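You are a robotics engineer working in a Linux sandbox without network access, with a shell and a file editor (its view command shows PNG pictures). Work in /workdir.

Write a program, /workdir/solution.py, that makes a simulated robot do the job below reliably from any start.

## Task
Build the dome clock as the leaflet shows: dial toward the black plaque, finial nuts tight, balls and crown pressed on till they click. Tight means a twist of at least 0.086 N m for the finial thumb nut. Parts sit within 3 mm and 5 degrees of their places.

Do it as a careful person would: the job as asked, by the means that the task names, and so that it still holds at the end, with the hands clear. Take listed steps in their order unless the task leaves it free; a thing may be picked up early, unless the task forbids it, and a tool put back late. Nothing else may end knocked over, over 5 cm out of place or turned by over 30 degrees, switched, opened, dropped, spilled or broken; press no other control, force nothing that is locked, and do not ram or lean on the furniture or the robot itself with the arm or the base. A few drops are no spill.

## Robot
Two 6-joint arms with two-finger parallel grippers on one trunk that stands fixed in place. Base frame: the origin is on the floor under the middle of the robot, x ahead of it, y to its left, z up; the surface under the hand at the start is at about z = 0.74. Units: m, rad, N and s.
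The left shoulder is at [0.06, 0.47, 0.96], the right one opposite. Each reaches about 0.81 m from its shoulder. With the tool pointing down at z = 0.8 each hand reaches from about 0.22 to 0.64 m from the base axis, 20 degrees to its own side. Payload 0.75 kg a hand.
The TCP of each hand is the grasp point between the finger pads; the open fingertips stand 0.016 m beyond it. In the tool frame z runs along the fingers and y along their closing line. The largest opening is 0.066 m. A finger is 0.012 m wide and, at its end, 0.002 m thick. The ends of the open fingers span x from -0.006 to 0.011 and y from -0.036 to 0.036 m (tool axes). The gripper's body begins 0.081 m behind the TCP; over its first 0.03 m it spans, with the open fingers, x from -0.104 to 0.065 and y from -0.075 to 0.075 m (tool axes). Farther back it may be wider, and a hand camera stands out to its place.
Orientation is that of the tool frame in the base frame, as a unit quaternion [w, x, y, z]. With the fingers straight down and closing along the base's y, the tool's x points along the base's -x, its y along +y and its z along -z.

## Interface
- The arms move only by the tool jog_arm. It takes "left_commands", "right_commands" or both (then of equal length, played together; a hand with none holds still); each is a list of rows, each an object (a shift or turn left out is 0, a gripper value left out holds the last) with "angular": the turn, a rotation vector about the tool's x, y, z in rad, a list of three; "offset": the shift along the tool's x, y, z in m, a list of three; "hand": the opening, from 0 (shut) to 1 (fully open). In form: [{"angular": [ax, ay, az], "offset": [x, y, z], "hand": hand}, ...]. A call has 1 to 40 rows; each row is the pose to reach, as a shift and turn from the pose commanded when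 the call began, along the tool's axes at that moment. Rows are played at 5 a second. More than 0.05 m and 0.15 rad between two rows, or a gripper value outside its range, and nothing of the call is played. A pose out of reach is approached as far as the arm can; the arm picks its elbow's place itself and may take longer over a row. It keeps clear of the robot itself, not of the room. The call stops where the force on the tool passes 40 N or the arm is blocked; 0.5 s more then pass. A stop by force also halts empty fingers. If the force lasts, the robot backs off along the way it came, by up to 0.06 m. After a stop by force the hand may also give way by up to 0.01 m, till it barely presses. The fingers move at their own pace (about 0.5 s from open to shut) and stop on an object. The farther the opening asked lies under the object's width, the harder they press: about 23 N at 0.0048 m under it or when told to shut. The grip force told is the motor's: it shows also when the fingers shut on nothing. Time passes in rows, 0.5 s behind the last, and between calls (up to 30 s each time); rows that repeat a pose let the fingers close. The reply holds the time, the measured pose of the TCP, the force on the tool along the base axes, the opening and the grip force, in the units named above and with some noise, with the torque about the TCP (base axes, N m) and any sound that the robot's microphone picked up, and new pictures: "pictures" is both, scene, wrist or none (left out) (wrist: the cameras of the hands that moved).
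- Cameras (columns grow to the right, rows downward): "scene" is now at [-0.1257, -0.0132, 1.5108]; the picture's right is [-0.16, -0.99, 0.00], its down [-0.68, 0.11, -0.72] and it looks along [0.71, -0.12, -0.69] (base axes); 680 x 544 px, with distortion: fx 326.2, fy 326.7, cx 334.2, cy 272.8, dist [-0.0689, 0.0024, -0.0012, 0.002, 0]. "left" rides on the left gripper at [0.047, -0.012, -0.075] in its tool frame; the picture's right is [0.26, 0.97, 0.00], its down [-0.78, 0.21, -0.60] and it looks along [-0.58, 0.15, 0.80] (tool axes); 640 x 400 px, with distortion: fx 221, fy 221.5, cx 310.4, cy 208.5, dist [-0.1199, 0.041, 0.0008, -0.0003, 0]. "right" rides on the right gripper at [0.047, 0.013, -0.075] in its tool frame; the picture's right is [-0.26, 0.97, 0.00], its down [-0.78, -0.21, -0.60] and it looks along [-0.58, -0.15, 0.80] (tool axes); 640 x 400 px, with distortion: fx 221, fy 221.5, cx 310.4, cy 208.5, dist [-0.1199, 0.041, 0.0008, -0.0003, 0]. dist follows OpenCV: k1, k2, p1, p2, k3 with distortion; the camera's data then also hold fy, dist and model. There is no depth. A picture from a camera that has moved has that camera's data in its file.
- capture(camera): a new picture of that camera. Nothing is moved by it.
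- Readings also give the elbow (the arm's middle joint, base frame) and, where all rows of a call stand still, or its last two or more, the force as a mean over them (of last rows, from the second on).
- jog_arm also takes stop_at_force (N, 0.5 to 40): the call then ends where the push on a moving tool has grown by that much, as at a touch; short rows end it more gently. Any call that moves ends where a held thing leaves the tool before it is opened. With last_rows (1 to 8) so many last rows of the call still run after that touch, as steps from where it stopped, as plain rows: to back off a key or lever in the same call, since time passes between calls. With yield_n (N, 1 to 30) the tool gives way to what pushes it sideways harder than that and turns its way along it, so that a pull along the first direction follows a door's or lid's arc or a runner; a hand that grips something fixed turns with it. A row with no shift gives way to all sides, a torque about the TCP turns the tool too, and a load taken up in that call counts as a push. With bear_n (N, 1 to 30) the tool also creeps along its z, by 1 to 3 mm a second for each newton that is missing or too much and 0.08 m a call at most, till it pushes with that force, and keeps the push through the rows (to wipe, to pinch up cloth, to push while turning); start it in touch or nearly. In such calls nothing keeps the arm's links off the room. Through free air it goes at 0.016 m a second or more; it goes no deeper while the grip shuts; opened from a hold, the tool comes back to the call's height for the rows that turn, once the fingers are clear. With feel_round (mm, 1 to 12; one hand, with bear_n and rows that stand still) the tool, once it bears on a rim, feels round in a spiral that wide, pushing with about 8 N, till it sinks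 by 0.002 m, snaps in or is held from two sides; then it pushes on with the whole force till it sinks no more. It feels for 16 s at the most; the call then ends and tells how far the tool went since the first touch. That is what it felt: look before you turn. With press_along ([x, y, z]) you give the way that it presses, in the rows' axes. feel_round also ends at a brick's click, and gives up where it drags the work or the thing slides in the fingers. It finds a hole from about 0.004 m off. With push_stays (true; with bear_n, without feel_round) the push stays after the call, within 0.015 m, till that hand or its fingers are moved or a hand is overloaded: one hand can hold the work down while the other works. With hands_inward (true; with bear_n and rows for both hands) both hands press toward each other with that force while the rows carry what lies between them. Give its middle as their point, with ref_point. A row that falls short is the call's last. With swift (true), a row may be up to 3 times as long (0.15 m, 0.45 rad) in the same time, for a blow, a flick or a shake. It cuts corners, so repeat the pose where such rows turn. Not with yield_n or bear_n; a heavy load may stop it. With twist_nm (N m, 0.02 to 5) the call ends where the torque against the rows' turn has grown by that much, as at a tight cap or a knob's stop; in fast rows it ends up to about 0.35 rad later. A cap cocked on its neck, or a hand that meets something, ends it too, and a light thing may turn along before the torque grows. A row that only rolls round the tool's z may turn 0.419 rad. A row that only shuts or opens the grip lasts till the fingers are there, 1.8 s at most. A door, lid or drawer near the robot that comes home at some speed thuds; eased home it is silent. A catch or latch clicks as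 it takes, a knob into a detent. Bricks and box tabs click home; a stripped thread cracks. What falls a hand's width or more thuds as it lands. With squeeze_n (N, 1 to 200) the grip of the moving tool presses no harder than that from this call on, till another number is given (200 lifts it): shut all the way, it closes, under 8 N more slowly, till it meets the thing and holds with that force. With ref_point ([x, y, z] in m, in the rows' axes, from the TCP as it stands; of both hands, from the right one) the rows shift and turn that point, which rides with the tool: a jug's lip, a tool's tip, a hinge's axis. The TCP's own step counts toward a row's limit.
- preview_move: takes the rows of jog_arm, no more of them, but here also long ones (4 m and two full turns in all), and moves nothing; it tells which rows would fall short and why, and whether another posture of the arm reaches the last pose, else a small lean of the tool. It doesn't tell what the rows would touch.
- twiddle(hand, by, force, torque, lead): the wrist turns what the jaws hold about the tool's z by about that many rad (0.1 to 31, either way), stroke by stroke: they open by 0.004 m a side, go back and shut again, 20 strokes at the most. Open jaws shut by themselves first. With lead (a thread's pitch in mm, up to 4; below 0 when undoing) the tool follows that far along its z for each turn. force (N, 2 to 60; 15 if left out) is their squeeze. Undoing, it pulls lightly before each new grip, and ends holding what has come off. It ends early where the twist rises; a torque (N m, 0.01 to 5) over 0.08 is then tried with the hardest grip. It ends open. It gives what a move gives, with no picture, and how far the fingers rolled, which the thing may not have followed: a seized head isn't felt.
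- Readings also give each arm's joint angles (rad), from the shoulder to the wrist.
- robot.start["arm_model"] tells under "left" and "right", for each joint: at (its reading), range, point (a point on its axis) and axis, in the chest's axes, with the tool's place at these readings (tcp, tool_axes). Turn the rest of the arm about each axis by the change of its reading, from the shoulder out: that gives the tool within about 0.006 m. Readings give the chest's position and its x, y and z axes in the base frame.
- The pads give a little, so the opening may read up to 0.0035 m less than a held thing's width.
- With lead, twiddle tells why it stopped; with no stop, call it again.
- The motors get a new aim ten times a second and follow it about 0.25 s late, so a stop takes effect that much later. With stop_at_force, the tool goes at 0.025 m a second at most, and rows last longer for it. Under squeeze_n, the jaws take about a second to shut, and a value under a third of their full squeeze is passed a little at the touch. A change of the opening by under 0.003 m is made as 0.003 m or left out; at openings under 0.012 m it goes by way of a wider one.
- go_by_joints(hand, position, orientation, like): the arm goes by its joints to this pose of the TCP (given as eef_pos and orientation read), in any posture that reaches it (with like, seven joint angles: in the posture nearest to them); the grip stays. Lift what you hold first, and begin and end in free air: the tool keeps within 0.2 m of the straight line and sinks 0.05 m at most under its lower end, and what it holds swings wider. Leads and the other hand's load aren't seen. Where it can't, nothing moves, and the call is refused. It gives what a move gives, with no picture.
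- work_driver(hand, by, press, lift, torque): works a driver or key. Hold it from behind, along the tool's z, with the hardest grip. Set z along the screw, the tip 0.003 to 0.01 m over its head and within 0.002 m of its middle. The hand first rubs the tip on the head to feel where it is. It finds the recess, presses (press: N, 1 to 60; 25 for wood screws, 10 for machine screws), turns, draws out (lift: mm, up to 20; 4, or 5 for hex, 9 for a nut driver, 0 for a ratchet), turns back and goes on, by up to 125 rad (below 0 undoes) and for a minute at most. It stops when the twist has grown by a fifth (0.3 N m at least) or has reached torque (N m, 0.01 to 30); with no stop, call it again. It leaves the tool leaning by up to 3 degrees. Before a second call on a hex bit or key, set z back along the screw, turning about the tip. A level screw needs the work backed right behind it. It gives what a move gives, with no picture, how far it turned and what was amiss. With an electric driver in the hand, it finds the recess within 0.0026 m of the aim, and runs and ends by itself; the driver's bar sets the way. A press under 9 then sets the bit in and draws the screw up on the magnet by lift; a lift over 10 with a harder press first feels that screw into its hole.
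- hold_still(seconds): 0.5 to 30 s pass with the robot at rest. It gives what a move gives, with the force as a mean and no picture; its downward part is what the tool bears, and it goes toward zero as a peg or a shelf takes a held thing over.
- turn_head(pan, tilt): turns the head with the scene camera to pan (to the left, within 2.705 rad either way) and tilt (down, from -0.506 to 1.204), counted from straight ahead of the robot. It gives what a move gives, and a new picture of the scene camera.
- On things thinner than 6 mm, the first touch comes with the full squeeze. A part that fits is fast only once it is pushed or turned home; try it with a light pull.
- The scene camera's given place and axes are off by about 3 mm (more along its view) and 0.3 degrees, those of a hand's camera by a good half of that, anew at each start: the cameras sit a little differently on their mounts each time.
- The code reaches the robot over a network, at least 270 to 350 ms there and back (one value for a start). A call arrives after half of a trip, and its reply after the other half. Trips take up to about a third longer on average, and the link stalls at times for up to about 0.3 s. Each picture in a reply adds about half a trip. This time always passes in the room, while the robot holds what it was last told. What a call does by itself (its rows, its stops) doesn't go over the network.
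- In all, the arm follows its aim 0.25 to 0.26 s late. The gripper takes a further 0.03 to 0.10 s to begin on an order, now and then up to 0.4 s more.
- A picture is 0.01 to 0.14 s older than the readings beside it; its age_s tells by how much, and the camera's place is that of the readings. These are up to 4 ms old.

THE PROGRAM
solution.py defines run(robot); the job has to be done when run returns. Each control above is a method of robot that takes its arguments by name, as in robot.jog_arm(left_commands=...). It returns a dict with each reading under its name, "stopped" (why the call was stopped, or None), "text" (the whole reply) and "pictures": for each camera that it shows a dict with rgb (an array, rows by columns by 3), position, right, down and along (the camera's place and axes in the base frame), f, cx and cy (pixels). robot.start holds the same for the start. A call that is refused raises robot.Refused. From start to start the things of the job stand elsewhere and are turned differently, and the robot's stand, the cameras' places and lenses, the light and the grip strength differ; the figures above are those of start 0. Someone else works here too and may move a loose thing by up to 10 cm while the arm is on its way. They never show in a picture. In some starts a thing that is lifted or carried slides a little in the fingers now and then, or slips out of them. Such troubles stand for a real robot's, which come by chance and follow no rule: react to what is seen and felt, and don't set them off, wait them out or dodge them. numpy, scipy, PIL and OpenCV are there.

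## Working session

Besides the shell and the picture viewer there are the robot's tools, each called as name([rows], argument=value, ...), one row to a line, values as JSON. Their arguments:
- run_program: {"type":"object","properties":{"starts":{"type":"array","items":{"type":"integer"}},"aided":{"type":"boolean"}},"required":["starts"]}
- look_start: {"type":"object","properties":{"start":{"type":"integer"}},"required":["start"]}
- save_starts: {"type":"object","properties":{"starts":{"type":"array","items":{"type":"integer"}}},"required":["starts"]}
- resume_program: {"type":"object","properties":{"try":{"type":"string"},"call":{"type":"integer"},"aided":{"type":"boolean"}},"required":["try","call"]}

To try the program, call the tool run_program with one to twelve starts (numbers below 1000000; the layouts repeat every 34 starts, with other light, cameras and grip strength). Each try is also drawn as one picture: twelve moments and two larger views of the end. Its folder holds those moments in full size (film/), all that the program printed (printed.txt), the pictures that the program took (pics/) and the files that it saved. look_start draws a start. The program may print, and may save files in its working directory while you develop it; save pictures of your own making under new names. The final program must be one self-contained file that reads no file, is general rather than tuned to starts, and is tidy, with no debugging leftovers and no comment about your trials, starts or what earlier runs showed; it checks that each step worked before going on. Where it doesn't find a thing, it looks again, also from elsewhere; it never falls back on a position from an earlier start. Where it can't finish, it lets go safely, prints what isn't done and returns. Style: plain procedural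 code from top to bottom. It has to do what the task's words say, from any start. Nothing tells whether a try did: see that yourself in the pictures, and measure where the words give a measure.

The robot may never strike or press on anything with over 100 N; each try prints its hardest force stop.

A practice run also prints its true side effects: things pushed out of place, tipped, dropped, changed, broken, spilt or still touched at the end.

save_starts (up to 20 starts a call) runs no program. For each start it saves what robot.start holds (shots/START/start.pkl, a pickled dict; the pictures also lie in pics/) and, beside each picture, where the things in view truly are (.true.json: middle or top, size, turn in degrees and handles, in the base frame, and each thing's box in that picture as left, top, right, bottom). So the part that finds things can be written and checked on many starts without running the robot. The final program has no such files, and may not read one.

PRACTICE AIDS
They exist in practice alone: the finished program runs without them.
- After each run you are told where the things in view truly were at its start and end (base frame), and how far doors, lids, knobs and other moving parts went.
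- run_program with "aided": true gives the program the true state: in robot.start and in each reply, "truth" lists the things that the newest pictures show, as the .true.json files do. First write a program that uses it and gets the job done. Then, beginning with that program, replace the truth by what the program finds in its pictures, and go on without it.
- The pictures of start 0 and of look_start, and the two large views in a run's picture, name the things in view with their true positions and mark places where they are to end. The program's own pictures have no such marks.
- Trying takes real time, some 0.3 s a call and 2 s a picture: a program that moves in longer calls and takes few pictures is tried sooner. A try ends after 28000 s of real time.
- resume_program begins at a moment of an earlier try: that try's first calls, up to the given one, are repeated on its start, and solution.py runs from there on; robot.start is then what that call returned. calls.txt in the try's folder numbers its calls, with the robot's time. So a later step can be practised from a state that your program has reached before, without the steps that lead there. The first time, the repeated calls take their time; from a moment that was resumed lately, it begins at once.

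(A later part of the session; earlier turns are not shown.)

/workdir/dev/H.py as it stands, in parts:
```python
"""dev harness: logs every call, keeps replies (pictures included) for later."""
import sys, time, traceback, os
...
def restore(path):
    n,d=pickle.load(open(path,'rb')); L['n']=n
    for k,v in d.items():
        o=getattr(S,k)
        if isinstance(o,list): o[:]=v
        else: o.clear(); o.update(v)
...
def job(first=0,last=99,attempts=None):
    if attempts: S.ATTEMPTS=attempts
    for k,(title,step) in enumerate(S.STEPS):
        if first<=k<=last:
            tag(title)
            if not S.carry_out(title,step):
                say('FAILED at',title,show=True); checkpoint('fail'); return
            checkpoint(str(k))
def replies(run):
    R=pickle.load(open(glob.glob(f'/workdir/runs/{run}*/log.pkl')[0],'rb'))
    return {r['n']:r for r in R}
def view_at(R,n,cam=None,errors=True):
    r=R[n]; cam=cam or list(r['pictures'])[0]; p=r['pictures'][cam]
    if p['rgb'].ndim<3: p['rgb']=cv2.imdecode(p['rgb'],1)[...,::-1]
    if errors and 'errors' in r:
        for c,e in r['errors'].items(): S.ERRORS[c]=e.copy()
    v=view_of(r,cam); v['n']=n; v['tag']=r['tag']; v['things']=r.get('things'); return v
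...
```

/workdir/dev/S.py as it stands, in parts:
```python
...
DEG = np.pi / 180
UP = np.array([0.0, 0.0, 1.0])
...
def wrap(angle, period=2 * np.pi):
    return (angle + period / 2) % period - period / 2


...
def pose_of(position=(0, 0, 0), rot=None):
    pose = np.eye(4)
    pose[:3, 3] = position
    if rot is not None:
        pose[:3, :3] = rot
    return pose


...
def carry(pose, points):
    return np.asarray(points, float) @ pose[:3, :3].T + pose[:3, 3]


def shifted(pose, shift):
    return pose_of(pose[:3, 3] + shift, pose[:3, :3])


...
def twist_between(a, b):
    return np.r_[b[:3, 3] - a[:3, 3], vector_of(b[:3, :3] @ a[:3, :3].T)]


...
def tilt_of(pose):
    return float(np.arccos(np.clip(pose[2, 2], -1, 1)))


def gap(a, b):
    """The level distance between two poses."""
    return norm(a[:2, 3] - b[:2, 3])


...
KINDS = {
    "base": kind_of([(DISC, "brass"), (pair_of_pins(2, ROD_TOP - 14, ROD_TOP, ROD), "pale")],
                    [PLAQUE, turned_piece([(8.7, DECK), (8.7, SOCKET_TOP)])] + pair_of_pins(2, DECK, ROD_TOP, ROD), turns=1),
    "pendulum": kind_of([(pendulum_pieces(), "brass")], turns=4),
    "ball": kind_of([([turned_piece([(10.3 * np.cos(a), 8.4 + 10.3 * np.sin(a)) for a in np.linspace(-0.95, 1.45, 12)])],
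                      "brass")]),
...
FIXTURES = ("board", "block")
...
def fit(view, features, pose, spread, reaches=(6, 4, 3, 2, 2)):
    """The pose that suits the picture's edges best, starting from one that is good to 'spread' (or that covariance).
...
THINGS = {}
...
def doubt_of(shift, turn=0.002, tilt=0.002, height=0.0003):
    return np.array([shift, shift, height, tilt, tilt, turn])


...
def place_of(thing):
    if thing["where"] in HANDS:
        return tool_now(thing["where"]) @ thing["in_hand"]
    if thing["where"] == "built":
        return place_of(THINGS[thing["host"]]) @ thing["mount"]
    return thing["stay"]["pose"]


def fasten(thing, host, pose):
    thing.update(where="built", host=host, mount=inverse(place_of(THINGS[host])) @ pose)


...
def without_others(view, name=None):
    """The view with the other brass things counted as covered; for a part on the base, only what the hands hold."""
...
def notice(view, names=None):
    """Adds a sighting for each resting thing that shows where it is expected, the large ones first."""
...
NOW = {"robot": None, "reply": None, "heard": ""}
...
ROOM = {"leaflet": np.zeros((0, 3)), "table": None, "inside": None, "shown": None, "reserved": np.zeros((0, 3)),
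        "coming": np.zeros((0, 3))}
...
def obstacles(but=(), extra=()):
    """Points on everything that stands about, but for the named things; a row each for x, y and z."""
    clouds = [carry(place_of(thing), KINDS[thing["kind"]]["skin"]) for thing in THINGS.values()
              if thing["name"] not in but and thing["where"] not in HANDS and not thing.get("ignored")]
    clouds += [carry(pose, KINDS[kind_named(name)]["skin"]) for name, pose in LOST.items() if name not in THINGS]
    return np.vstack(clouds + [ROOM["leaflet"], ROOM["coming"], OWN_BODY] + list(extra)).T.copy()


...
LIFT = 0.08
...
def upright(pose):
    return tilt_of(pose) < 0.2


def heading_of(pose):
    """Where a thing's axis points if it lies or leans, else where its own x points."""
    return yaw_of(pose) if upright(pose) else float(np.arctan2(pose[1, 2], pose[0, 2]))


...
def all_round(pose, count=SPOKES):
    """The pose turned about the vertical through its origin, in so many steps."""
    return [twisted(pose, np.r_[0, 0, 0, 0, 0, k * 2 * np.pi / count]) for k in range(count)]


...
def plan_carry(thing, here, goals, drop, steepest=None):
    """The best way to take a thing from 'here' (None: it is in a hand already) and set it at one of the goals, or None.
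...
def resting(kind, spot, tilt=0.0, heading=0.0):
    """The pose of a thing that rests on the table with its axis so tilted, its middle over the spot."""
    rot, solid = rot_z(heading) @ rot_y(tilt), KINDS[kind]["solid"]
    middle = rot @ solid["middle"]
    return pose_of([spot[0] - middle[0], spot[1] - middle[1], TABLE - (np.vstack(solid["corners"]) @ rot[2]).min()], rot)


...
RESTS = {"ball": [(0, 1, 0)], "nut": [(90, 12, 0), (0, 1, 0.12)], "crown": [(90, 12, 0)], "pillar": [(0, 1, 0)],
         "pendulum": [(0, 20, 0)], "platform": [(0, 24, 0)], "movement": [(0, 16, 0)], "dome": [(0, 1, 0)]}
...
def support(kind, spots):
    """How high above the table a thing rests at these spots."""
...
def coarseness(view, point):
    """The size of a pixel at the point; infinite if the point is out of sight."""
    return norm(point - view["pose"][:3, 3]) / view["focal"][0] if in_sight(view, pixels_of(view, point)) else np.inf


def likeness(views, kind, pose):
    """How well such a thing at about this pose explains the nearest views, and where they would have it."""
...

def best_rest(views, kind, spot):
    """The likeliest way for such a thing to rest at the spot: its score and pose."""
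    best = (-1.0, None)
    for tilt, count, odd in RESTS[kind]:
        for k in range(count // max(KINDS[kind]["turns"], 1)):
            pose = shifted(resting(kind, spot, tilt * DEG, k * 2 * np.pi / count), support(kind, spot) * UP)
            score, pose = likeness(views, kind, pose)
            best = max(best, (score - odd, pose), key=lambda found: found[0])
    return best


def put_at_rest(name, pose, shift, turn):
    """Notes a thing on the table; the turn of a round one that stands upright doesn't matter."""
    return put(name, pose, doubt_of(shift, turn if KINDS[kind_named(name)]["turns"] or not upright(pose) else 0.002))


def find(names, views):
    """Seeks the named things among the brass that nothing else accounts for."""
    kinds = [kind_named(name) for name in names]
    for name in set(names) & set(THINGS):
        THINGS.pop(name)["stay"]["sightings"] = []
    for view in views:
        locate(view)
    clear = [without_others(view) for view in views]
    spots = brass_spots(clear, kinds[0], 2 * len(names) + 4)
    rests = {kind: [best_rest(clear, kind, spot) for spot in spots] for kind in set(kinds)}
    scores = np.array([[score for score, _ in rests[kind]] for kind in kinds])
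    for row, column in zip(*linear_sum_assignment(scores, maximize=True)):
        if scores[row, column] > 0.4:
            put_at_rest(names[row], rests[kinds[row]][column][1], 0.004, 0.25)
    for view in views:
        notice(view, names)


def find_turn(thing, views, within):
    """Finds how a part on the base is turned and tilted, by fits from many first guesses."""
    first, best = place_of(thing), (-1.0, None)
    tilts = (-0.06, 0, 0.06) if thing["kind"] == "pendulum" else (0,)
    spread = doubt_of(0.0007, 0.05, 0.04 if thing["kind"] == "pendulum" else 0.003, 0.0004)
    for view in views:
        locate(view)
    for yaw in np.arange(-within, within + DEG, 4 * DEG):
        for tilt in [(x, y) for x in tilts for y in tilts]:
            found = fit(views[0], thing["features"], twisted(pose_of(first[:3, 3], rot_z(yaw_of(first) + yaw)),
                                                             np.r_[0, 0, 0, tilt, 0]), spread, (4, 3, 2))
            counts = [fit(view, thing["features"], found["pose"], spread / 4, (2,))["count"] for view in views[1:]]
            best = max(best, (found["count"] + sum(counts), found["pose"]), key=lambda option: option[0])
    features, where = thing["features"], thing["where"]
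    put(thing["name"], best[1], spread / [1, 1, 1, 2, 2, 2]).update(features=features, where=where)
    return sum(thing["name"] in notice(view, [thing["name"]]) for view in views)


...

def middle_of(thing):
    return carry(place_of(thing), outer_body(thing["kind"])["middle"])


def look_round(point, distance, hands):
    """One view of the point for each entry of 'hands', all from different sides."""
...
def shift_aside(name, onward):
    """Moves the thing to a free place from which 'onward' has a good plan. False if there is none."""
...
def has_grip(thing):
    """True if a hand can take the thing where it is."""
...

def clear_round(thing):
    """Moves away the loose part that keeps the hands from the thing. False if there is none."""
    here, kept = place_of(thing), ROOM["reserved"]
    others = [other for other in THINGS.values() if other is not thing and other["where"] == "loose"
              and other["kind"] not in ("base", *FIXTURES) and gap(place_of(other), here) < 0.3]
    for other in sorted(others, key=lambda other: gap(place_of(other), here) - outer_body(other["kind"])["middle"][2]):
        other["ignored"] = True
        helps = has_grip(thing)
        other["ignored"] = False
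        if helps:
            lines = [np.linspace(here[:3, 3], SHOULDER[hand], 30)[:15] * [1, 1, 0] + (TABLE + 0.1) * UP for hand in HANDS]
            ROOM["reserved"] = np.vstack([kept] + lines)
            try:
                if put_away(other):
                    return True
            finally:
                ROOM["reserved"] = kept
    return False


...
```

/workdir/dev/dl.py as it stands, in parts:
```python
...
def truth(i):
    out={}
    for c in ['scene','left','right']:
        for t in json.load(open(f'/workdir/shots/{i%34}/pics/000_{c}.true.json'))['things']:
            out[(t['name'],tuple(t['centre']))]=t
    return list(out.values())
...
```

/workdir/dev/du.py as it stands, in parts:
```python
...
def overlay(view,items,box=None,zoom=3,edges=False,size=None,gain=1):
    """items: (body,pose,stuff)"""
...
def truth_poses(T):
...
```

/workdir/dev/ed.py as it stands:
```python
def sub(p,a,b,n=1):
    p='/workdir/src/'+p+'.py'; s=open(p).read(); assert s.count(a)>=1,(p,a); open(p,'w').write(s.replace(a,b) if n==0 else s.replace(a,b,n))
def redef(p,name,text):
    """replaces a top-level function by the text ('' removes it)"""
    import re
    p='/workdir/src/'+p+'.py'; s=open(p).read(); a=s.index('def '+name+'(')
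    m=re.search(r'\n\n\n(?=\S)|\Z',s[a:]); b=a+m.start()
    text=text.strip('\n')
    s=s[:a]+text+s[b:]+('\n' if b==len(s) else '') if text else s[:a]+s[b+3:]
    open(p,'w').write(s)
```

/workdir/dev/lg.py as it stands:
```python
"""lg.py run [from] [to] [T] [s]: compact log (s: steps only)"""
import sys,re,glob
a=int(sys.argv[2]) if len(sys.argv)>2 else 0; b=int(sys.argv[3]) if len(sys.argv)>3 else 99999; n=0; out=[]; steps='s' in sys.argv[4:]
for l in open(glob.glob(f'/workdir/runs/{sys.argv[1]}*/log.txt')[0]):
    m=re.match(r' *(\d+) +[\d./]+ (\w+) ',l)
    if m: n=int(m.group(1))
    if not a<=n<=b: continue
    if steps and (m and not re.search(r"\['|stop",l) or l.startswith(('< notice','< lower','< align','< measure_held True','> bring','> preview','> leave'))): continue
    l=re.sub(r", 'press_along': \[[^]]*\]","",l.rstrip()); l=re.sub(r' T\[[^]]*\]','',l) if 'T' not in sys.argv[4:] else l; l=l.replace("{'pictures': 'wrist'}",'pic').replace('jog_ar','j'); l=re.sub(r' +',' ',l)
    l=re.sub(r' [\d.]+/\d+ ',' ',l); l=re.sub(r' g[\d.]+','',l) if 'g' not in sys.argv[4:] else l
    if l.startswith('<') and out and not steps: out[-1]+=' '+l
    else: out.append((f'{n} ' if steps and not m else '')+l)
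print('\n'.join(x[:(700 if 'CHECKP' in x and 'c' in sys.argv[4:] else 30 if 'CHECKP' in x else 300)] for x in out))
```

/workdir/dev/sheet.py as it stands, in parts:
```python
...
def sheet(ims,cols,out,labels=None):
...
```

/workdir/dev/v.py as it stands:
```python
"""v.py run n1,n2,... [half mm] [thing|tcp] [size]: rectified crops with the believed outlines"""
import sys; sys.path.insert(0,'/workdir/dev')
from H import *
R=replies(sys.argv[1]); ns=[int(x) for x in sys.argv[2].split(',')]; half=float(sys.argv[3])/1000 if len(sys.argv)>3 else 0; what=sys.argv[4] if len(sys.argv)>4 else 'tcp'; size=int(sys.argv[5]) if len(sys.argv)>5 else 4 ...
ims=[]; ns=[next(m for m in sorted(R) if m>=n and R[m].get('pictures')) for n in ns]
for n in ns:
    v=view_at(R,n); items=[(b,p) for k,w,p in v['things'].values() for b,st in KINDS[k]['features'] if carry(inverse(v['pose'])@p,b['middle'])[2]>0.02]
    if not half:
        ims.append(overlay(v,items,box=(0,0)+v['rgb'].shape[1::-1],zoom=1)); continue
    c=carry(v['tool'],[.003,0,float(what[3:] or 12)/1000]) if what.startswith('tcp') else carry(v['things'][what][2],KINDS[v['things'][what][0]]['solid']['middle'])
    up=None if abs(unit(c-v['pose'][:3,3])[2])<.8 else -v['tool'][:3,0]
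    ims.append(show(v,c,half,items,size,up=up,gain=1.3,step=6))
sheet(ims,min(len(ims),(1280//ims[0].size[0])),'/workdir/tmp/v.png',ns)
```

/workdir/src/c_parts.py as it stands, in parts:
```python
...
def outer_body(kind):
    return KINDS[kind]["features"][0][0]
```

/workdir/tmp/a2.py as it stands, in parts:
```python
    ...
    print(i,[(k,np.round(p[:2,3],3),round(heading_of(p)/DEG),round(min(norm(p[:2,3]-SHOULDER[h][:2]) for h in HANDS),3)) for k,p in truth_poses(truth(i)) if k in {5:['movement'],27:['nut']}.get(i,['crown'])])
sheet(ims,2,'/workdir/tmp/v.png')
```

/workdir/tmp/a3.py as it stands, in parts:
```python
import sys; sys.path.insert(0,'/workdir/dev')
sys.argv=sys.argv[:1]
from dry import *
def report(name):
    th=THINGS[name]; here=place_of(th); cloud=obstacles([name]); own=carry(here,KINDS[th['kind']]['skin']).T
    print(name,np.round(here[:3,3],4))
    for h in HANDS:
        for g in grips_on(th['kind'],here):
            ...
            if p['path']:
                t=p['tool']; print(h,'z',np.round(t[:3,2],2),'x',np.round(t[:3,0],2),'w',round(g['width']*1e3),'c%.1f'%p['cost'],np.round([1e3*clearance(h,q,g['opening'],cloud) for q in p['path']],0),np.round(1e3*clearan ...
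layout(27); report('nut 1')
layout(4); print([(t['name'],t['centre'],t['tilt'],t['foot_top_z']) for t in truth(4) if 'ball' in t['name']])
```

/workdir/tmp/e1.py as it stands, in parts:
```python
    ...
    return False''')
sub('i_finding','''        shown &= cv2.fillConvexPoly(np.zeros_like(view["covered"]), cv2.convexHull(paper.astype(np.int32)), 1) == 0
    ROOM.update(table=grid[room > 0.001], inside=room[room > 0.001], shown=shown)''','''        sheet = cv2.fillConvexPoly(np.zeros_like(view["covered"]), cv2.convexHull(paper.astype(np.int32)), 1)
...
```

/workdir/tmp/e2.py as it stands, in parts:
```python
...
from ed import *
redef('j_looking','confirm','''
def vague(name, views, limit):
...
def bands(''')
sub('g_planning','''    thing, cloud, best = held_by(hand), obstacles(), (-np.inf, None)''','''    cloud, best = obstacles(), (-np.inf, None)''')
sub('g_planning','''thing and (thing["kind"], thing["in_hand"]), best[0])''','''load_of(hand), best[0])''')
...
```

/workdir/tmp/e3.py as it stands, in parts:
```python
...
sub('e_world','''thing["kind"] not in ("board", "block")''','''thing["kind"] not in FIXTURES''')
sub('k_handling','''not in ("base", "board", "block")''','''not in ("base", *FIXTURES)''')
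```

```bash
cd /workdir; cat > tmp/e4.py <<'E'
import sys; sys.path.insert(0,'/workdir/dev')
from ed import *
redef('k_handling','clear_round','''
def grip_with(thing, other, pose):
    """True if a hand could take the thing, were the other one at this pose."""
    stay = other["stay"]
    other["stay"] = dict(stay, pose=pose)
    free = has_grip(thing)
    other["stay"] = stay
    return free


def clear_round(thing):
    """Moves away the loose part that keeps the hands from the thing. False if there is none."""
    here = place_of(thing)
    others = [other for other in THINGS.values() if other is not thing and other["where"] == "loose"
              and other["kind"] not in ("base", *FIXTURES) and gap(place_of(other), here) < 0.3]
    for other in sorted(others, key=lambda other: gap(place_of(other), here) - outer_body(other["kind"])["middle"][2]):
        def onward(pose):
            return grip_with(thing, other, pose) and plan_carry(other, pose, all_round(pose, 4), LIFT)

        if grip_with(thing, other, pose_of()) and shift_aside(other["name"], onward):
            return True
    return False
''')
sub('g_planning',''' and not thing.get("ignored")]''',''']''')
E
python tmp/e4.py; cat >> tmp/a3.py <<'E'
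report('ball 2')
E
sed -i "s/^layout(27); report('nut 1')//" tmp/a3.py; python tmp/a3.py; python dev/dry.py -v 25 | cut -c1-1500
```

```text
[('pendulum ball', [0.314, 0.285, 0.749], 0, [0.74, 0.759]), ('pendulum ball', [0.567, 0.042, 0.75], 124, [0.734, 0.765]), ('pendulum ball', [0.326, 0.155, 0.749], 0, [0.74, 0.759]), ('pendulum ball', [0.277, 0.087, 0.749], 0, [0.74, 0.759])]
ball 2 [0.57 0.05 0.76]
25 ok sim 1414 cpu [4, 0, 6, 0, 1, 0, 7, 0, 0, 0, 0] downs 5 drags 1 maxc 3.3 [ 0.3  -0.03] 147
   take ball 1 l lean15 c0.2;   down [0.3  0.13] tilt0; take nut 1 l lean0 c0.1;   down [0.38 0.14] tilt90; take base r lean15 c0.4;   drag [ 0.49 -0.06] -153 -> [ 0.3  -0.03] 147; take pendulum l lean15 c0.3; take ball 4 l lean30 c0.9; take ball 1 r lean30 c1.4; take ball 3 l lean30 c1.2; take ball 2 l lean15 c0.5;   down [0.28 0.14] tilt71; take ball 2 l lean40 c2.2; take pillar 2 l lean15 c0.2; take pillar 1 l lean15 c0.5; take platform l lean15 c0.8; take nut 1 l lean50 c2.4; take nut 1 r lean0 c0.4; take dome r lean15 c0.1;   down [ 0.52 -0.47] tilt0; take nut 2 r lean40 c2.1;   down [ 0.48 -0.26] tilt90; take nut 2 r lean40 c2.8; take nut 2 r lean0 c0.5; take movement r lean15 c0.2; take crown r lean40 c3.3; take dome r lean30 c0.3
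```

```bash
cd /workdir; cat > solution.py <<'E'
import sys; sys.path.insert(0,'/workdir/dev')
from H import *
@guarded
def run(robot):
    restore('/workdir/runs/032_start200/ck_fail.pkl'); ROOM['coming']=np.zeros((0,3))
    job(7,attempts=2)
E
```

```text
(no output)
```

resume_program(try="032_start200", call=563, aided=true)

```text
start 200: the program ran to its end; ended at 1736 s after 452 calls; force stops 0; side effects: none; picture: runs/034_start200/film.png
truly, at the start (base frame, m): clock base middle [0.504, 0.113, 0.796], turned -145.0 degrees; pendulum middle [0.447, 0.535, 0.772], turned 21.0 degrees; clock pillar middle [0.508, 0.442, 0.783], turned -88.0 degrees; clock pillar middle [0.51, 0.386, 0.783], turned -88.0 degrees; clock platform middle [0.567, 0.409, 0.766], turned -88.0 degrees; clock movement middle [0.453, -0.091, 0.776], turned 30.0 degrees; glass dome middle [0.573, -0.307, 0.851], turned 139.0 degrees; pendulum ball middle [0.472, 0.254, 0.757], turned 50.0 degrees; pendulum ball middle [0.396, 0.282, 0.749], turned 76.0 degrees; pendulum ball middle [0.382, 0.352, 0.749], turned -135.0 degrees; pendulum ball middle [0.383, 0.477, 0.749], turned 158.0 degrees; finial thumb nut middle [0.363, 0.106, 0.748], turned 7.0 degrees; finial thumb nut middle [0.352, 0.249, 0.748], turned 116.0 degrees; clock crown middle [0.633, -0.154, 0.748], turned 77.0 degrees; crown block middle [0.41, -0.19, 0.749], turned -90.0 degrees; clock parts board middle [0.511, 0.357, 0.751], turned -88.0 degrees
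truly, at the end (base frame, m): clock base middle [0.381, 0.001, 0.796], turned -98.0 degrees; pendulum middle [0.382, 0.0, 0.8], turned -8.0 degrees; clock pillar middle [0.374, -0.049, 0.803], turned 143.0 degrees; clock pillar middle [0.388, 0.048, 0.803], turned -126.0 degrees; clock platform middle [0.381, 0.0, 0.844], turned -98.0 degrees; clock movement middle [0.379, 0.0, 0.878], turned -98.0 degrees; glass dome middle [0.573, -0.307, 0.851], turned 139.0 degrees; pendulum ball middle [0.367, 0.02, 0.796], turned 133.0 degrees; pendulum ball middle [0.362, -0.015, 0.796], turned 98.0 degrees; finial thumb nut middle [0.389, 0.049, 0.856], turned -176.0 degrees; finial thumb nut middle [0.375, -0.048, 0.856], turned 60.0 degrees; clock crown middle [0.381, 0.0, 0.922], turned -124.0 degrees; crown block middle [0.41, -0.19, 0.749], turned -90.0 degrees
!! 897 At the crown: the crown is not where it was.
!! 1011 At the crown: the crown doesn't click.
FAILED at the crown
calls 1011 sim 1736 real 671
```

```bash
cd /workdir; python dev/lg.py 034_start200 0 1999 s | cut -c1-200; grep -c REFUSED runs/034_start200/log.txt
```

```text
0 ## the nuts
0 > seat_part nut 2 base [48] 0.0120 0.0600
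0 REFUSED go_by_joints it found no way there; nothing moved
567 > let_down left [387.8 47.7 854.9]y6.6t139.5 0.0120 0.0050
574 < let_down True miss [ 0.3 -1. -6.1] short 5.0 q3 1.48
577 > tighten nut 2
695 > examine platform 0.5585
700 < find_turn 2 [391.8 8.2 838.2]y85.4t0.1
700 < examine [391.8 8.2 838.2]y85.4t0.1
700 > seat_part nut 1 base [24] 0.0120 0.0600
703 > take nut 1 <l c2.6 lean50 lean40>
719 REFUSED go_by_joints it found no way there; nothing moved
724 > let_down left [388.3 -28.9 856.3]y-94.7t140.1 0.0120 0.0050
731 < let_down True miss [ 0.2 0.1 -5. ] short 5.0 q3 1.35
734 > tighten nut 1
837 > examine platform 0.5585
843 < find_turn 2 [388.4 3.4 838.1]y82.4t0.0
843 < examine [388.4 3.4 838.1]y82.4t0.0
843 CHECKPOINT 7 843 | base:l 
843 ## the movement
843 > check_front movement
845 < front_evidence 0.66
845 < check_front movement:l [458.9 -85.2 739.9]y30.2t0.2
845 > examine platform 0.0698
850 < find_turn 2 [388.4 3.5 838. ]y82.2t0.0
850 < examine [388.4 3.5 838. ]y82.2t0.0
850 > seat_part movement platform [1] 0.0100 0.0700
852 > take movement <r c0.8 lean15 lean15>
867 REFUSED go_by_joints it found no way there; nothing moved
874 > let_down right [384.4 3.9 889.1]y-8.4t165.4 0.0100 0.0000
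882 < let_down True miss [0.3 0.1 0.4] short 0.0 q3 0.91
885 > examine movement 0.0698
891 < find_turn 2 [388.1 3.5 841.8]y-97.5t0.0
891 < examine [388.1 3.5 841.8]y-97.5t0.0
891 CHECKPOINT 8 891 | base:l 
891 ## the crown
891 > seat_part crown movement [24] 0.0078 0.0600
891 > take crown <r c3.0 lean30 lean30>
897 !! 897 At the crown: the crown is not where it was.
897 > stand_back
901 > take_stock
905 > search [1]
905 < find crown:l [852. -65.7 748.4]y42.2t90.0
915 < find crown:l [ 642.9 -133.8 748.5]y-92.7t90.0
917 < find crown:l [ 643.3 -133.8 748.4]y-98.8t90.0
917 > seat_part crown movement [24] 0.0078 0.0600
917 > take crown <r c2.9 lean30 lean30>
930 > set_down crown <r c2.9 lean30 lean30>
948 > take crown <r c1.6 lean50 lean40>
962 REFUSED go_by_joints it found no way there; nothing moved
967 > let_down right [383.5 -7. 930.1]y67.6t139.7 0.0078 0.0000
 974 j3 R [383.8 -6.4 930.7] F[-0.8, -1.9, 8.9] w15.6 ['heard: snap']
974 < let_down True miss [-0.2 -0.6 -0.6] short 0.0 q3 1.64
977 > press_on crown 0.0257 0.0090
995 < press_on False
995 > press_on crown 0.0257 0.0090
1011 < press_on False
1011 !! 1011 At the crown: the crown doesn't click.
1011 FAILED at the crown
1011 CHECKPOINT fail 1011 | ba
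1011 calls 1011 sim 1736 real 671
4
```

View /workdir/runs/034_start200/film.png

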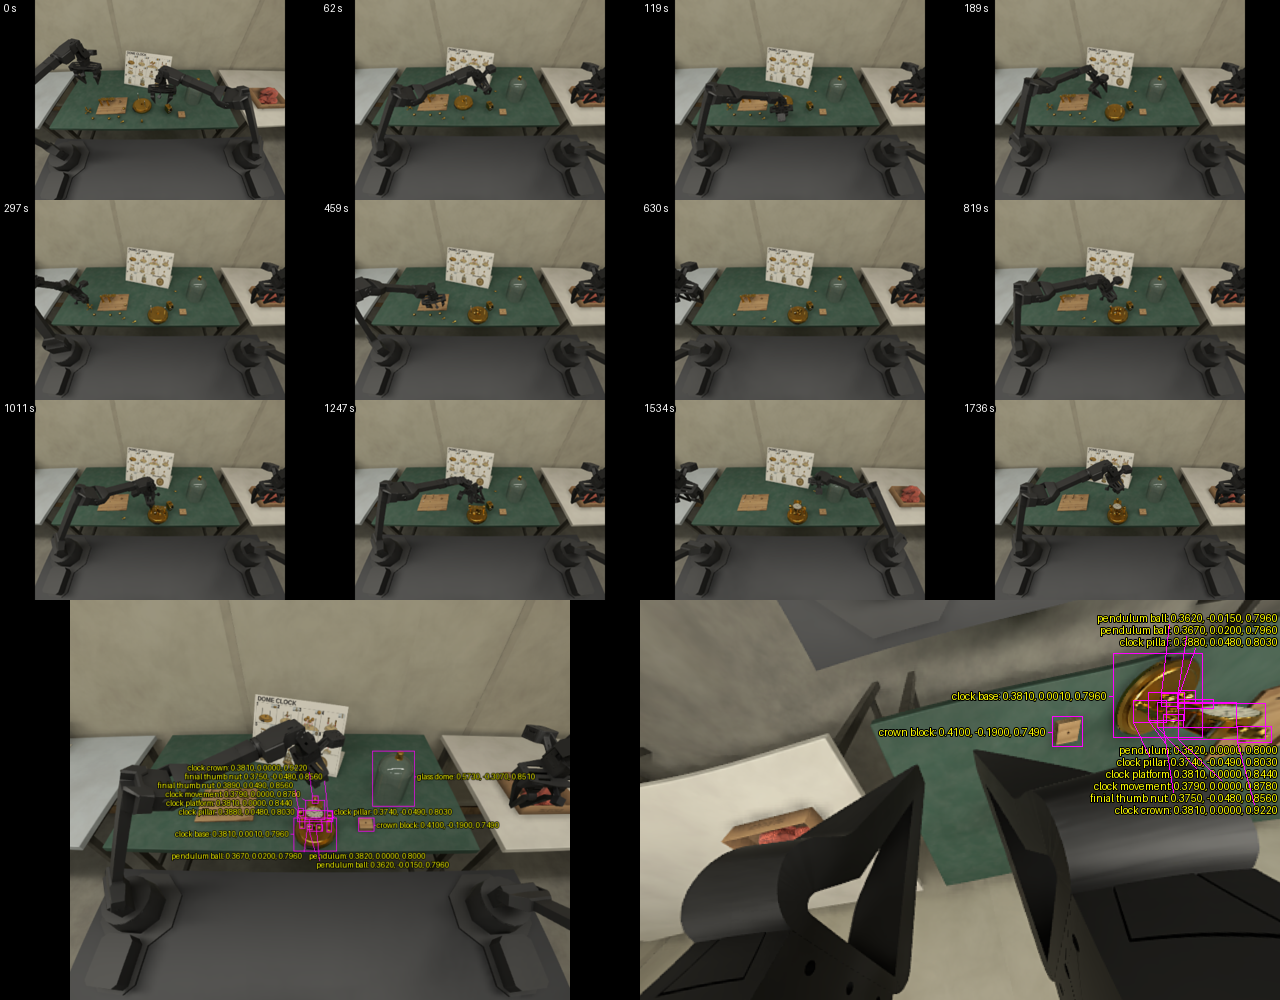

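```bash
cd /workdir; python dev/lg.py 034_start200 577 692 T | sed -E 's/F\[[^]]*\] //; s/\{.twist_nm.: 0.2\}/tw/; s/T\[[^,]*, [^,]*, /Tz /' | cut -c1-110 | paste - - | column -t -s$'\t' | cut -c1-200;  python dev/lg.py 034_start200 815 836 T | sed -E 's/\{.twist_nm.: 0.2\}/tw/; s/T\[[^,]*, [^,]*, /Tz /' | cut -c1-110
```

```text
 815 j2 R [383.3 -43.9 859.8] F[2.7, 4.4, 0.0] Tz 0.02] w26.2
 816 j2 R [383.2 -43.9 860. ] F[2.9, 3.2, -1.2] Tz 0.03] w26.2
 817 j2 R [383.4 -43.6 860.1] F[2.9, 4.2, 0.0] Tz 0.03] w26.2
 818 j2 R [383.4 -43.6 860.1] F[3.8, 4.4, -1.2] Tz 0.02] w26.2
 819 j2 R [383. -43.9 860.3] F[-0.8, -1.1, 0.8] Tz 0.0] w15.0
 820 j2 R [383. -43.9 860.3] F[0.9, 2.0, 0.8] Tz 0.03] w15.0
 821 j1 R [382.7 -44.1 860.4] F[-1.1, -0.3, 0.9] Tz 0.11] w15.0
 822 j1 R [383.1 -44. 860.4] F[4.3, 3.4, 0.5] Tz 0.09] w15.0
 823 j1 R [383.2 -44. 860.4] F[3.7, 2.5, 0.6] Tz 0.06] w14.7
 824 j1 R [383.5 -44.2 860.4] F[3.0, 2.1, 3.1] Tz 0.04] w14.5
 825 j1 R [383.2 -44.4 860.5] F[0.7, 1.1, 0.1] Tz 0.02] w14.3
 826 j1 R [383.6 -44.5 860.5] F[2.7, 2.8, 1.5] Tz 0.17] w14.1
 827 j1 R [383.4 -44.6 860.5] F[2.5, 0.8, 0.5] Tz 0.26] w14.3
 828 j2 R [383.2 -45.2 860.5] F[-1.0, -0.9, -0.8] Tz -0.05] w26.2
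 829 j4 R [382.5 -46. 872. ] F[0.9, 0.6, -2.0] Tz -0.03] w26.2
 830 j5 R [382.6 -45.7 920.2] F[-0.4, -0.1, -1.8] Tz -0.04] w26.2
 831 j2 R [382.4 -45.4 921.9] F[-0.2, -0.4, -2.1] Tz 0.01] w66.0
 832 go_by_0 R [351.9 7.2 911.9] F[-2.6, -4.3, -0.8] Tz -0.04] w66.0
 833 j1 R [352.9 7.2 911.9] F[-3.3, -4.7, -0.4] Tz -0.06] w66.0 pic
 834 go_by_0 R [382.4 -21.9 912.7] F[3.1, 4.3, 0.0] Tz -0.01] w66.0
 835 go_by_0 R [397.5 -37. 912. ] F[3.9, 3.6, -1.6] Tz -0.01] w66.0
 836 go_by_0 R [426.3 -66.4 891.5] F[-5.0, -2.3, 0.3] Tz -0.02] w66.0bash: column: command not found
```

```bash
cd /workdir; python dev/lg.py 034_start200 577 690 T | sed -E 's/F\[[^]]*\] //; s/\{.twist_nm.: 0.2\}/tw/; s/T\[[^,]*, [^,]*, /T/; s/ L / /' | cut -c1-60 | paste - - - 
```

```text
 577 j5 [386.9 48.3 916. ] T0.01] w24.6	> tighten nut 2	 578 j2 [387.4 48.2 916.8] T0.06] w66.0
 579 go_by_0 [401.5 50.2 945.7] T-0.06] w66.0	 580 j1 [400.7 49.1 945.6] T-0.04] w66.0 pic < notice base m	 581 j2 [401. 49.2 945.6] T-0.05] w27.9
 582 j4 [399.1 48.4 901.5] T-0.01] w27.9	 583 j1 [399. 48.4 901.2] T-0.01] w27.9 pic < notice base mo	 584 j2 [399.6 47.4 885.6] T0.01] w27.9
 585 j3 [399.2 47.9 875.6] T0.01] w27.9	 586 j3 [399.8 47.6 870.1] T0.05] w27.9	 587 j2 [399.3 48.1 864.5] T0.0] w27.9 < lower True miss [0.
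 588 j2 [399.9 48.7 864.2] T0.0] w14.5	 589 j2 [399.9 48.7 864.2] T0.02] w14.5	 590 j6 [397.6 50.9 863.9] T0.05] w14.1 tw
 591 j2 [397.9 51.1 863.8] T-0.05] w26.2	 592 j13 [397.8 51. 862.9] T-0.07] w26.2	 593 j2 [399.3 51.3 862.1] T-0.03] w26.2
 594 j2 [399.4 51.4 862.1] T-0.02] w15.0	 595 j2 [399.4 51.4 862.1] T0.0] w15.0	 596 j4 [400.3 50.9 861.9] T0.11] w15.0 tw
 597 j4 [399. 50.7 861.8] T0.05] w15.0 tw	 598 j4 [398. 50.8 861.5] T0.07] w14.7 tw	 599 j4 [397.2 52. 861.4] T0.1] w14.7 tw
 600 j2 [397.8 51.6 861.3] T-0.05] w25.7	 601 j13 [396.5 52.6 860.9] T-0.04] w25.7	 602 j2 [399.2 52.2 861. ] T0.07] w25.7
 603 j2 [398.6 51.9 860.9] T0.01] w14.7	 604 j2 [398.6 51.9 860.9] T0.04] w14.7	 605 j4 [398.8 51.9 860.9] T0.01] w14.3 tw
 606 j4 [398.7 51.9 860.8] T0.06] w14.1 tw	 607 j4 [398.7 51.9 860.8] T0.01] w13.9 tw	 608 j4 [398.6 51.9 860.7] T0.03] w14.1 tw
 609 j2 [398.6 51.9 859.6] T-0.04] w26.0	 610 j13 [398.9 52.2 859.3] T-0.07] w26.0	 611 j2 [399. 52.7 859.5] T0.02] w26.0
 612 j2 [397.8 53.8 859.9] T-0.01] w26.0	 613 j2 [397.9 53.7 860. ] T-0.01] w26.0	 614 j2 [398. 53.7 860.2] T0.02] w26.0
 615 j2 [398.5 53.6 860. ] T0.01] w15.0	 616 j2 [398.5 53.6 860. ] T-0.01] w15.0	 617 j4 [398. 53.9 860.1] T0.07] w15.0 tw
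 618 j4 [396.9 52.7 860.1] T0.06] w15.0 tw	 619 j4 [395. 52.6 860. ] T0.08] w15.0 tw	 620 j4 [395.9 54.8 859.8] T0.06] w15.0 tw
 621 j2 [396.7 54.3 859.5] T0.02] w26.0	 622 j13 [395.6 55.8 859.3] T-0.03] w26.0	 623 j2 [397.1 55. 859.4] T0.04] w26.0
 624 j2 [397.3 55. 859.7] T0.04] w26.0	 625 j2 [397.4 54.9 859.9] T0.04] w26.0	 626 j2 [397.9 54.7 860.3] T0.04] w26.0
 627 j2 [397.6 54.6 860.3] T0.04] w14.7	 628 j2 [397.6 54.6 860.3] T-0.01] w14.7	 629 j4 [398.5 54.7 860.6] T0.08] w14.3 tw
 630 j4 [397.9 53.6 860.4] T0.05] w14.1 tw	 631 j4 [396.3 53.6 860.1] T0.03] w14.1 tw	 632 j4 [396.5 55.2 859.8] T0.07] w14.3 tw
 633 j2 [396.5 55.3 859.3] T-0.07] w26.2	 634 j13 [395.2 56.6 859.2] T-0.02] w26.2	 635 j2 [397.1 55.6 859.6] T0.0] w26.2
 636 j2 [397.1 55.5 859.7] T0.01] w26.2	 637 j2 [397.2 55.5 859.9] T0.01] w26.2	 638 j2 [397.6 55. 860. ] T0.07] w26.2
 639 j2 [397.6 55.1 860.1] T0.06] w15.0	 640 j2 [397.6 55.2 860.1] T-0.01] w15.0	 641 j4 [397.7 55. 860.1] T0.09] w15.0 tw
 642 j4 [397.6 54.9 860.1] T0.05] w14.7 tw	 643 j4 [397.3 54.9 860. ] T0.05] w14.7 tw	 644 j4 [397. 55.1 859.9] T0.05] w14.7 tw
 645 j2 [397.2 55.3 859.9] T-0.04] w25.7	 646 j13 [396.5 55.6 859. ] T-0.05] w25.7	 647 j2 [396.3 56.1 858.8] T0.08] w25.7
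 648 j2 [396.5 56. 859.1] T0.05] w25.7	 649 j2 [396.4 56.1 859.5] T0.07] w25.7	 650 j2 [396.4 56.6 859.8] T0.0] w25.7
 651 j2 [397.3 56.5 859.9] T-0.02] w14.7	 652 j2 [397.3 56.5 859.9] T-0.01] w14.7	 653 j4 [398.7 56. 860.1] T0.05] w15.0 tw
 654 j4 [397. 55. 860.] T0.06] w14.1 tw	 655 j4 [395.7 55.4 860.2] T0.06] w14.3 tw	 656 j4 [395.9 56.2 860. ] T0.09] w14.3 tw
 657 j2 [395.9 55.8 859.8] T-0.08] w26.2	 658 j13 [395.8 56.6 859. ] T-0.03] w26.2	 659 j2 [396.8 57.1 858.6] T-0.03] w26.2
 660 j2 [397.4 56.6 858.9] T0.0] w26.2	 661 j2 [397.4 56.6 859. ] T-0.01] w26.2	 662 j2 [397.5 56.7 859.2] T0.0] w26.2
 663 j2 [396.7 56.6 859.2] T0.0] w15.0	 664 j2 [396.8 56.6 859.2] T0.02] w15.0	 665 j4 [397.1 56.4 859.2] T0.07] w15.2 tw
 666 j4 [396.5 56.3 859.1] T0.03] w15.0 tw	 667 j4 [396.1 56.2 859.2] T0.06] w14.7 tw	 668 j4 [396.3 56.5 859.2] T0.13] w15.4 tw
 669 j2 [396.4 56.8 859.3] T-0.01] w26.2	 670 j13 [395.9 56.9 859.1] T-0.06] w26.2	 671 j2 [395.8 57.8 859.3] T-0.01] w26.2
 672 j2 [395.8 57.7 859.5] T-0.02] w26.2	 673 j2 [395.9 57.7 859.7] T0.02] w26.2	 674 j2 [396.6 57.3 859.8] T-0.03] w26.2
 675 j2 [396.4 57.3 859.9] T-0.01] w14.3	 676 j2 [396.4 57.3 859.9] T-0.02] w14.3	 677 j4 [399.7 57.9 859.8] T0.21] w14.7 tw
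 678 j2 [398.8 59.2 860. ] T-0.01] w25.7	 679 j2 [398.4 57.6 860.1] T0.01] w25.7	 680 j2 [398.2 57.6 860.1] T0.03] w25.7
 681 j2 [397.9 57.6 860.2] T0.01] w25.7	 682 j2 [397.8 57.5 860.3] T0.07] w14.7	 683 j2 [397.7 57.6 860.1] T0.05] w14.7
 684 j1 [397.8 57.5 860.2] T0.19] w15.0	 685 j1 [397.8 57.4 860.2] T0.21] w15.2	 686 j2 [397.4 58.3 860.3] T-0.01] w26.2
 687 j4 [396.3 59.4 869.2] T0.06] w26.2	 688 j5 [396.5 59.5 918.1] T0.03] w26.2	 689 j2 [397.5 59.4 920.7] T-0.03] w66.0
 690 go_by_0 [355.2 5. 911.8] T0.02] w66.0		
```

```bash
cd /workdir; tail -2 runs/034_start200/calls.txt; grep -o "crown:l[^;]*" runs/032_start200/log.txt | head -4; python dev/lg.py 034_start200 891 900 | cut -c1-200;  python dev/v.py 034_start200 893,897 30 crown 400; grep -n "CHECKPOINT 0" runs/032_start20*/log.txt | cut -c1-900
```

```text
1010 1734.6 s jog_arm
1011 1736.3 s jog_arm
crown:l [ 640.4 -133.7  748.4]y93.8t90.0
crown:l [ 640.3 -133.2  748.4]y116.9t90.0
crown:l [ 640.3 -133.2  748.4]y116.9t90.0
crown:l [ 640.5 -133.5  748.5]y-95.3t90.0
 891 j1 L [364.9 36.2 941.7] F[-1.7, 3.4, -0.1] w66.0 pic < notice base < notice movement < notice movement < find_turn 2 [388.1 3.5 841.8]y-97.5t0.0 < examine [388.1 3.5 841.8]y-97.5t0.0
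CHECKPOINT 8 891 | base:l [388
## the crown
> seat_part crown movement [24] 0.0078 0.0600
> take crown <r c3.0 lean30 lean30>
 892 go_by_0 L [ 216.8 462.6 1114.7] F[0.9, -0.2, 2.1] w66.0
 893 go_by_0 R [ 154.4 -452.1 1090.5] F[0.3, 1.4, 1.5] w65.8
 894 go_by_0 R [ 610.8 -163.6 958.4] F[-6.0, -4.5, -1.1] w65.8
 895 go_by_0 R [ 630.5 -151. 835.5] F[-5.5, -3.7, 0.5] w65.8
 896 j1 R [ 631.1 -150.5 836.2] F[-5.5, -4.2, 0.8] w65.8 pic < notice base
 897 j2 R [ 631.6 -150.5 836.2] F[-5.6, -4.0, 0.6] w46.6
!! 897 At the crown: the crown is not where it was.
> stand_back
 898 j2 R [ 631.5 -150.5 836.2] F[1.6, 1.4, 0.4] w46.6
 899 j2 R [ 631.4 -150.5 836.2] F[1.4, 1.1, -1.0] w55.7
 900 j4 R [ 631.8 -150.2 850.3] F[2.0, 0.6, -2.2] w55.7
runs/032_start200/log.txt:204:CHECKPOINT 0 46 | base:l [512.  117.1 740.8]y35.0t0.1; board:l [517.3 361.6 739.8]y-87.7t0.0; block:l [ 417.9 -186.5  740.2]y-179.8t0.0; pendulum:l [452.1 539.9 740.1]y21.6t0.0; pillar 1:l [513.3 446.6 747.9]y-0.0t0.1; pillar 2:l [515.7 390.4 747.9]y0.0t0.0; platform:l [572.4 413.8 759.6]y92.2t0.0; movement:l [459.1 -84.9 740. ]y30.1t0.1; dome:l [ 579.1 -302.1  739.6]y0.0t0.0; ball 1:l [387.7 356.2 739.9]y0.0t0.0; ball 2:l [388.5 481.5 740. ]y0.0t0.0; ball 3:l [478.1 258.8 748. ]y-0.0t0.0; ball 4:l [402.7 286.7 740.2]y-0.0t0.0; nut 1:l [365.1 241.1 747.9]y113.2t90.0; nut 2:l [355.6 107.9 747.9]y-178.4t90.0; crown:l [ 640.3 -133.2  748.4]y116.9t90.0
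runs/032_start201/log.txt:220:CHECKPOINT 0 45 | base:l [519.1  93.2 740.9]y-85.6t0.1; board:l [368.2 425.1 740. ]y-95.5t0.1; block:l [ 308.9 -141.3  740.1]y179.4t0.1; pillar 1:l [371.  453.6 747.9]y0.0t0.0; pillar 2:l [376.4 509.4 748.1]y0.0t0.1; platform:l [431.3 469.  759.2]y84.3t0.1; movement:l [504.9 244.5 739.8]y-132.5t0.0; pendulum:l [286.6 217.7 740.1]y20.6t0.0; dome:l [ 564.7 -185.2  739.6]y0.0t0.0; ball 1:l [497.5 328.2 740. ]y-0.0t0.0; ball 2:l [511.6 413.  740.1]y-0.0t0.0; ball 3:l [265.  120.8 739.9]y-0.0t0.0; ball 4:l [550.  334.6 740. ]y0.0t0.0; nut 1:l [433.8 -59.6 747.9]y-166.0t90.0; nut 2:l [362.9 108.6 748. ]y-23.0t90.0; crown:l [301.5  58.1 748.3]y33.9t90.0
runs/032_start202/log.txt:189:CHECKPOINT 0 45 | base:l [489.5   2.1 740.8]y78.2t0.3; board:l [464.  347.4 740.1]y-122.0t0.1; block:l [ 310.9 -237.6  740.1]y-179.8t0.0; platform:l [538.8 359.  759.3]y58.4t0.0; dome:l [ 418.9 -178.3  739.7]y0.0t0.0; pillar 1:l [508.8 419.2 747.7]y0.0t0.0; pillar 2:l [479.3 371.8 747.9]y-0.0t0.0; movement:l [ 373.5 -302.   740.1]y15.5t0.0; pendulum:l [390.3 310.8 747.9]y50.4t0.0; ball 1:l [256.9  67.7 739.8]y0.0t0.0; ball 2:l [459.8 158.1 740. ]y0.0t0.0; ball 3:l [368.2 531.8 740. ]y0.0t0.0; ball 4:l [278.2 302.5 740.1]y0.0t0.0; nut 1:l [306.1  14.2 748. ]y-133.1t90.0; nut 2:l [344.  108.5 748.2]y-130.6t90.0; crown:l [363.7 -53.3 748.3]y-49.0t90.0Traceback (most recent call last):
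  File "/workdir/dev/v.py", line 10, in <module>
    c=carry(v['tool'],[.003,0,float(what[3:] or 12)/1000]) if what.startswith('tcp') else carry(v['things'][what][2],KINDS[v['things'][what][0]]['solid']['middle'])
                                                                                                ~~~~~~~~~~~^^^^^^
KeyError: 'crown'
```

```bash
cd /workdir; cat > tmp/e5.py <<'E'
import sys; sys.path.insert(0,'/workdir/dev')
from ed import *
redef('i_finding','best_rest','''
def rests_at(views, kind, spot):
    """The ways in which such a thing may rest at the spot, each with its score, the likeliest first."""
    options = []
    for tilt, count, odd in RESTS[kind]:
        for k in range(count // max(KINDS[kind]["turns"], 1)):
            pose = shifted(resting(kind, spot, tilt * DEG, k * 2 * np.pi / count), support(kind, spot) * UP)
            score, pose = likeness(views, kind, pose)
            options.append((score - odd, pose))
    return sorted(options, key=lambda option: -option[0])
''')
sub('i_finding','''best_rest(clear, kind, spot) for''','''rests_at(clear, kind, spot)[0] for''')
sub('i_finding','''def find_turn(''','''def refit(thing, views):
    """Fits the likeliest ways of resting to the edges in these close views, and keeps the best. False if none suits."""
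    name, kind, best = thing["name"], thing["kind"], (0.0, None)
    clear = [without_others(view, name) for view in views]
    for score, pose in rests_at(clear, kind, middle_of(thing)[:2])[:6]:
        spread = doubt_of(0.002, 0.2 if KINDS[kind]["turns"] or not upright(pose) else 0.002)
        pose = fit(clear[0], thing["features"], pose, spread, (8, 6, 4, 3, 2))["pose"]
        shares = [fit(view, thing["features"], pose, spread / 3, (3, 2))["share"] for view in clear]
        best = max(best, (np.mean(shares) + max(likeness(clear, kind, pose)[0], score), pose), key=lambda option: option[0])
    if best[0] < 0.9:
        return False
    if np.abs(twist_between(place_of(thing), best[1])[3:]).max() > 0.05 or gap(place_of(thing), best[1]) > 0.002:
        thing["stay"]["sightings"] = []
        put_at_rest(name, best[1], 0.002, 0.05)
    return any([notice(view, [name]) for view in views])


def find_turn(''')
sub('j_looking','''def middle_of(thing):
    return carry(place_of(thing), outer_body(thing["kind"])["middle"])


''','')
sub('e_world','''def fasten(''','''def middle_of(thing):
    return carry(place_of(thing), outer_body(thing["kind"])["middle"])


def fasten(''')
E
python tmp/e5.py; cat > tmp/t_refit.py <<'E'
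import sys; sys.path.insert(0,'/workdir/dev')
from H import *
for run,ck in (('032_start200','032_start200/ck_0'),('032_start201','032_start201/ck_0'),('032_start202','032_start202/ck_0'),('034_start200','032_start200/ck_fail')):
    R=replies(run); T=truth_poses(truth(int(run[-3:])))
    for n in sorted(R):
        if not R[n].get('things') or 'scene' in R[n]['pictures']: continue
        restore(f'/workdir/runs/{ck}.pkl'); ROOM['coming']=np.zeros((0,3)); v=None
        for name,(k,w,p) in R[n]['things'].items():
            if w!='loose' or k not in('nut','crown','movement') or name not in THINGS or THINGS[name]['where']!='loose' or gap(p,place_of(THINGS[name]))>.02: continue
            v=v or view_at(R,n,errors=False); th=THINGS[name]; c=coarseness(v,middle_of(th))
            if c<.00085:
                S.NOW['reply']=R[n]
                q=min((q for kk,q in T if kk==k),key=lambda q:gap(p,q)); b=wrap(heading_of(place_of(th))-heading_of(q))/DEG
                t=time.time(); ok=refit(th,[v]); print(run,n,name,'%.2f'%(c*1e3),ok,'before %.0f after %.0f'%(b,wrap(heading_of(place_of(th))-heading_of(q))/DEG),'tilt %.0f'%(tilt_of(place_of(th))/DEG),'%.1fs'%(time.time()-t))
E
python tmp/t_refit.py
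```

```text
032_start200 31 movement 0.78 True before 0 after 0 tilt 0 0.2s
032_start200 39 nut 1 0.76 True before 2 after 1 tilt 90 0.2s
032_start200 41 nut 2 0.79 True before 0 after -0 tilt 90 0.2s
032_start200 46 crown 0.77 True before 14 after -1 tilt 90 0.3s
032_start200 51 nut 2 0.78 True before 0 after 0 tilt 90 0.2s
032_start200 54 nut 1 0.82 True before 2 after -2 tilt 90 0.2s
032_start200 54 nut 2 0.58 True before 0 after -0 tilt 90 0.2s
032_start200 64 nut 1 0.83 True before 2 after 1 tilt 90 0.2s
032_start200 75 nut 1 0.83 True before 2 after 2 tilt 90 0.2s
032_start200 187 movement 0.76 False before 0 after 175 tilt 0 0.3s
032_start200 197 nut 1 0.83 True before 2 after 2 tilt 90 0.2s
032_start200 245 movement 0.76 False before 0 after -5 tilt 0 0.3s
032_start200 255 nut 1 0.49 True before 2 after 1 tilt 90 0.2s
032_start200 362 movement 0.76 False before 0 after -4 tilt 0 0.2s
032_start201 29 movement 0.78 False before -9 after -9 tilt 0 0.1s
032_start201 36 crown 0.64 True before 1 after 1 tilt 90 0.2s
032_start201 41 movement 0.68 False before -9 after 80 tilt 0 0.2s
032_start201 48 nut 2 0.71 True before -1 after -1 tilt 90 0.2s
032_start201 51 nut 2 0.54 True before -1 after -1 tilt 90 0.2s
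032_start201 74 crown 0.75 True before 1 after 1 tilt 90 0.2s
032_start201 77 crown 0.57 True before 1 after 1 tilt 90 0.2s
032_start201 241 movement 0.75 False before -9 after -9 tilt 0 0.1s
032_start202 28 movement 0.78 True before 1 after 0 tilt 0 0.2s
032_start202 45 crown 0.78 True before 4 after 3 tilt 90 0.2s
032_start202 50 nut 1 0.76 True before -1 after -1 tilt 90 0.2s
032_start202 50 nut 2 0.79 True before -1 after 1 tilt 90 0.2s
032_start202 73 nut 1 0.77 True before -1 after -1 tilt 90 0.2s
032_start202 76 nut 1 0.58 False before -1 after -1 tilt 90 0.1s
032_start202 76 crown 0.68 True before 4 after 3 tilt 90 0.2s
034_start200 707 nut 1 0.62 True before 1 after 1 tilt 90 0.5s
034_start200 710 nut 1 0.49 True before 1 after 1 tilt 90 0.5s
034_start200 855 movement 0.81 True before 0 after 0 tilt 0 0.5s
034_start200 858 movement 0.60 True before 0 after 0 tilt 0 0.5s
034_start200 896 crown 0.80 True before 12 after 2 tilt 90 0.6s
034_start200 917 crown 0.78 True before 12 after -2 tilt 90 0.6s
034_start200 919 crown 0.79 True before 12 after -1 tilt 90 0.6s
034_start200 922 crown 0.60 True before 12 after -1 tilt 90 0.6s
```

```bash
cd /workdir; cat > tmp/t_mv.py <<'E'
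import sys; sys.path.insert(0,'/workdir/dev')
from H import *
ims=[]
for run,ns in (('032_start200',(31,187,245)),('032_start201',(29,41,241)),('032_start202',(28,)),('034_start200',(858,))):
    R=replies(run)
    for n in ns:
        v=view_at(R,n); k,w,p=v['things']['movement']; q=[q for kk,q in truth_poses(truth(int(run[-3:]))) if kk=='movement'][0]
        p=pose_of(p[:3,3],q[:3,:3]); b=outer_body('movement')
        im=overlay(v,[(b,p,'brass')],size=320,edges=True,gain=1.4); ims.append(im)
sheet(ims,4,'/workdir/tmp/v.png')
E
python tmp/t_mv.py
```

```text
(no output)
```

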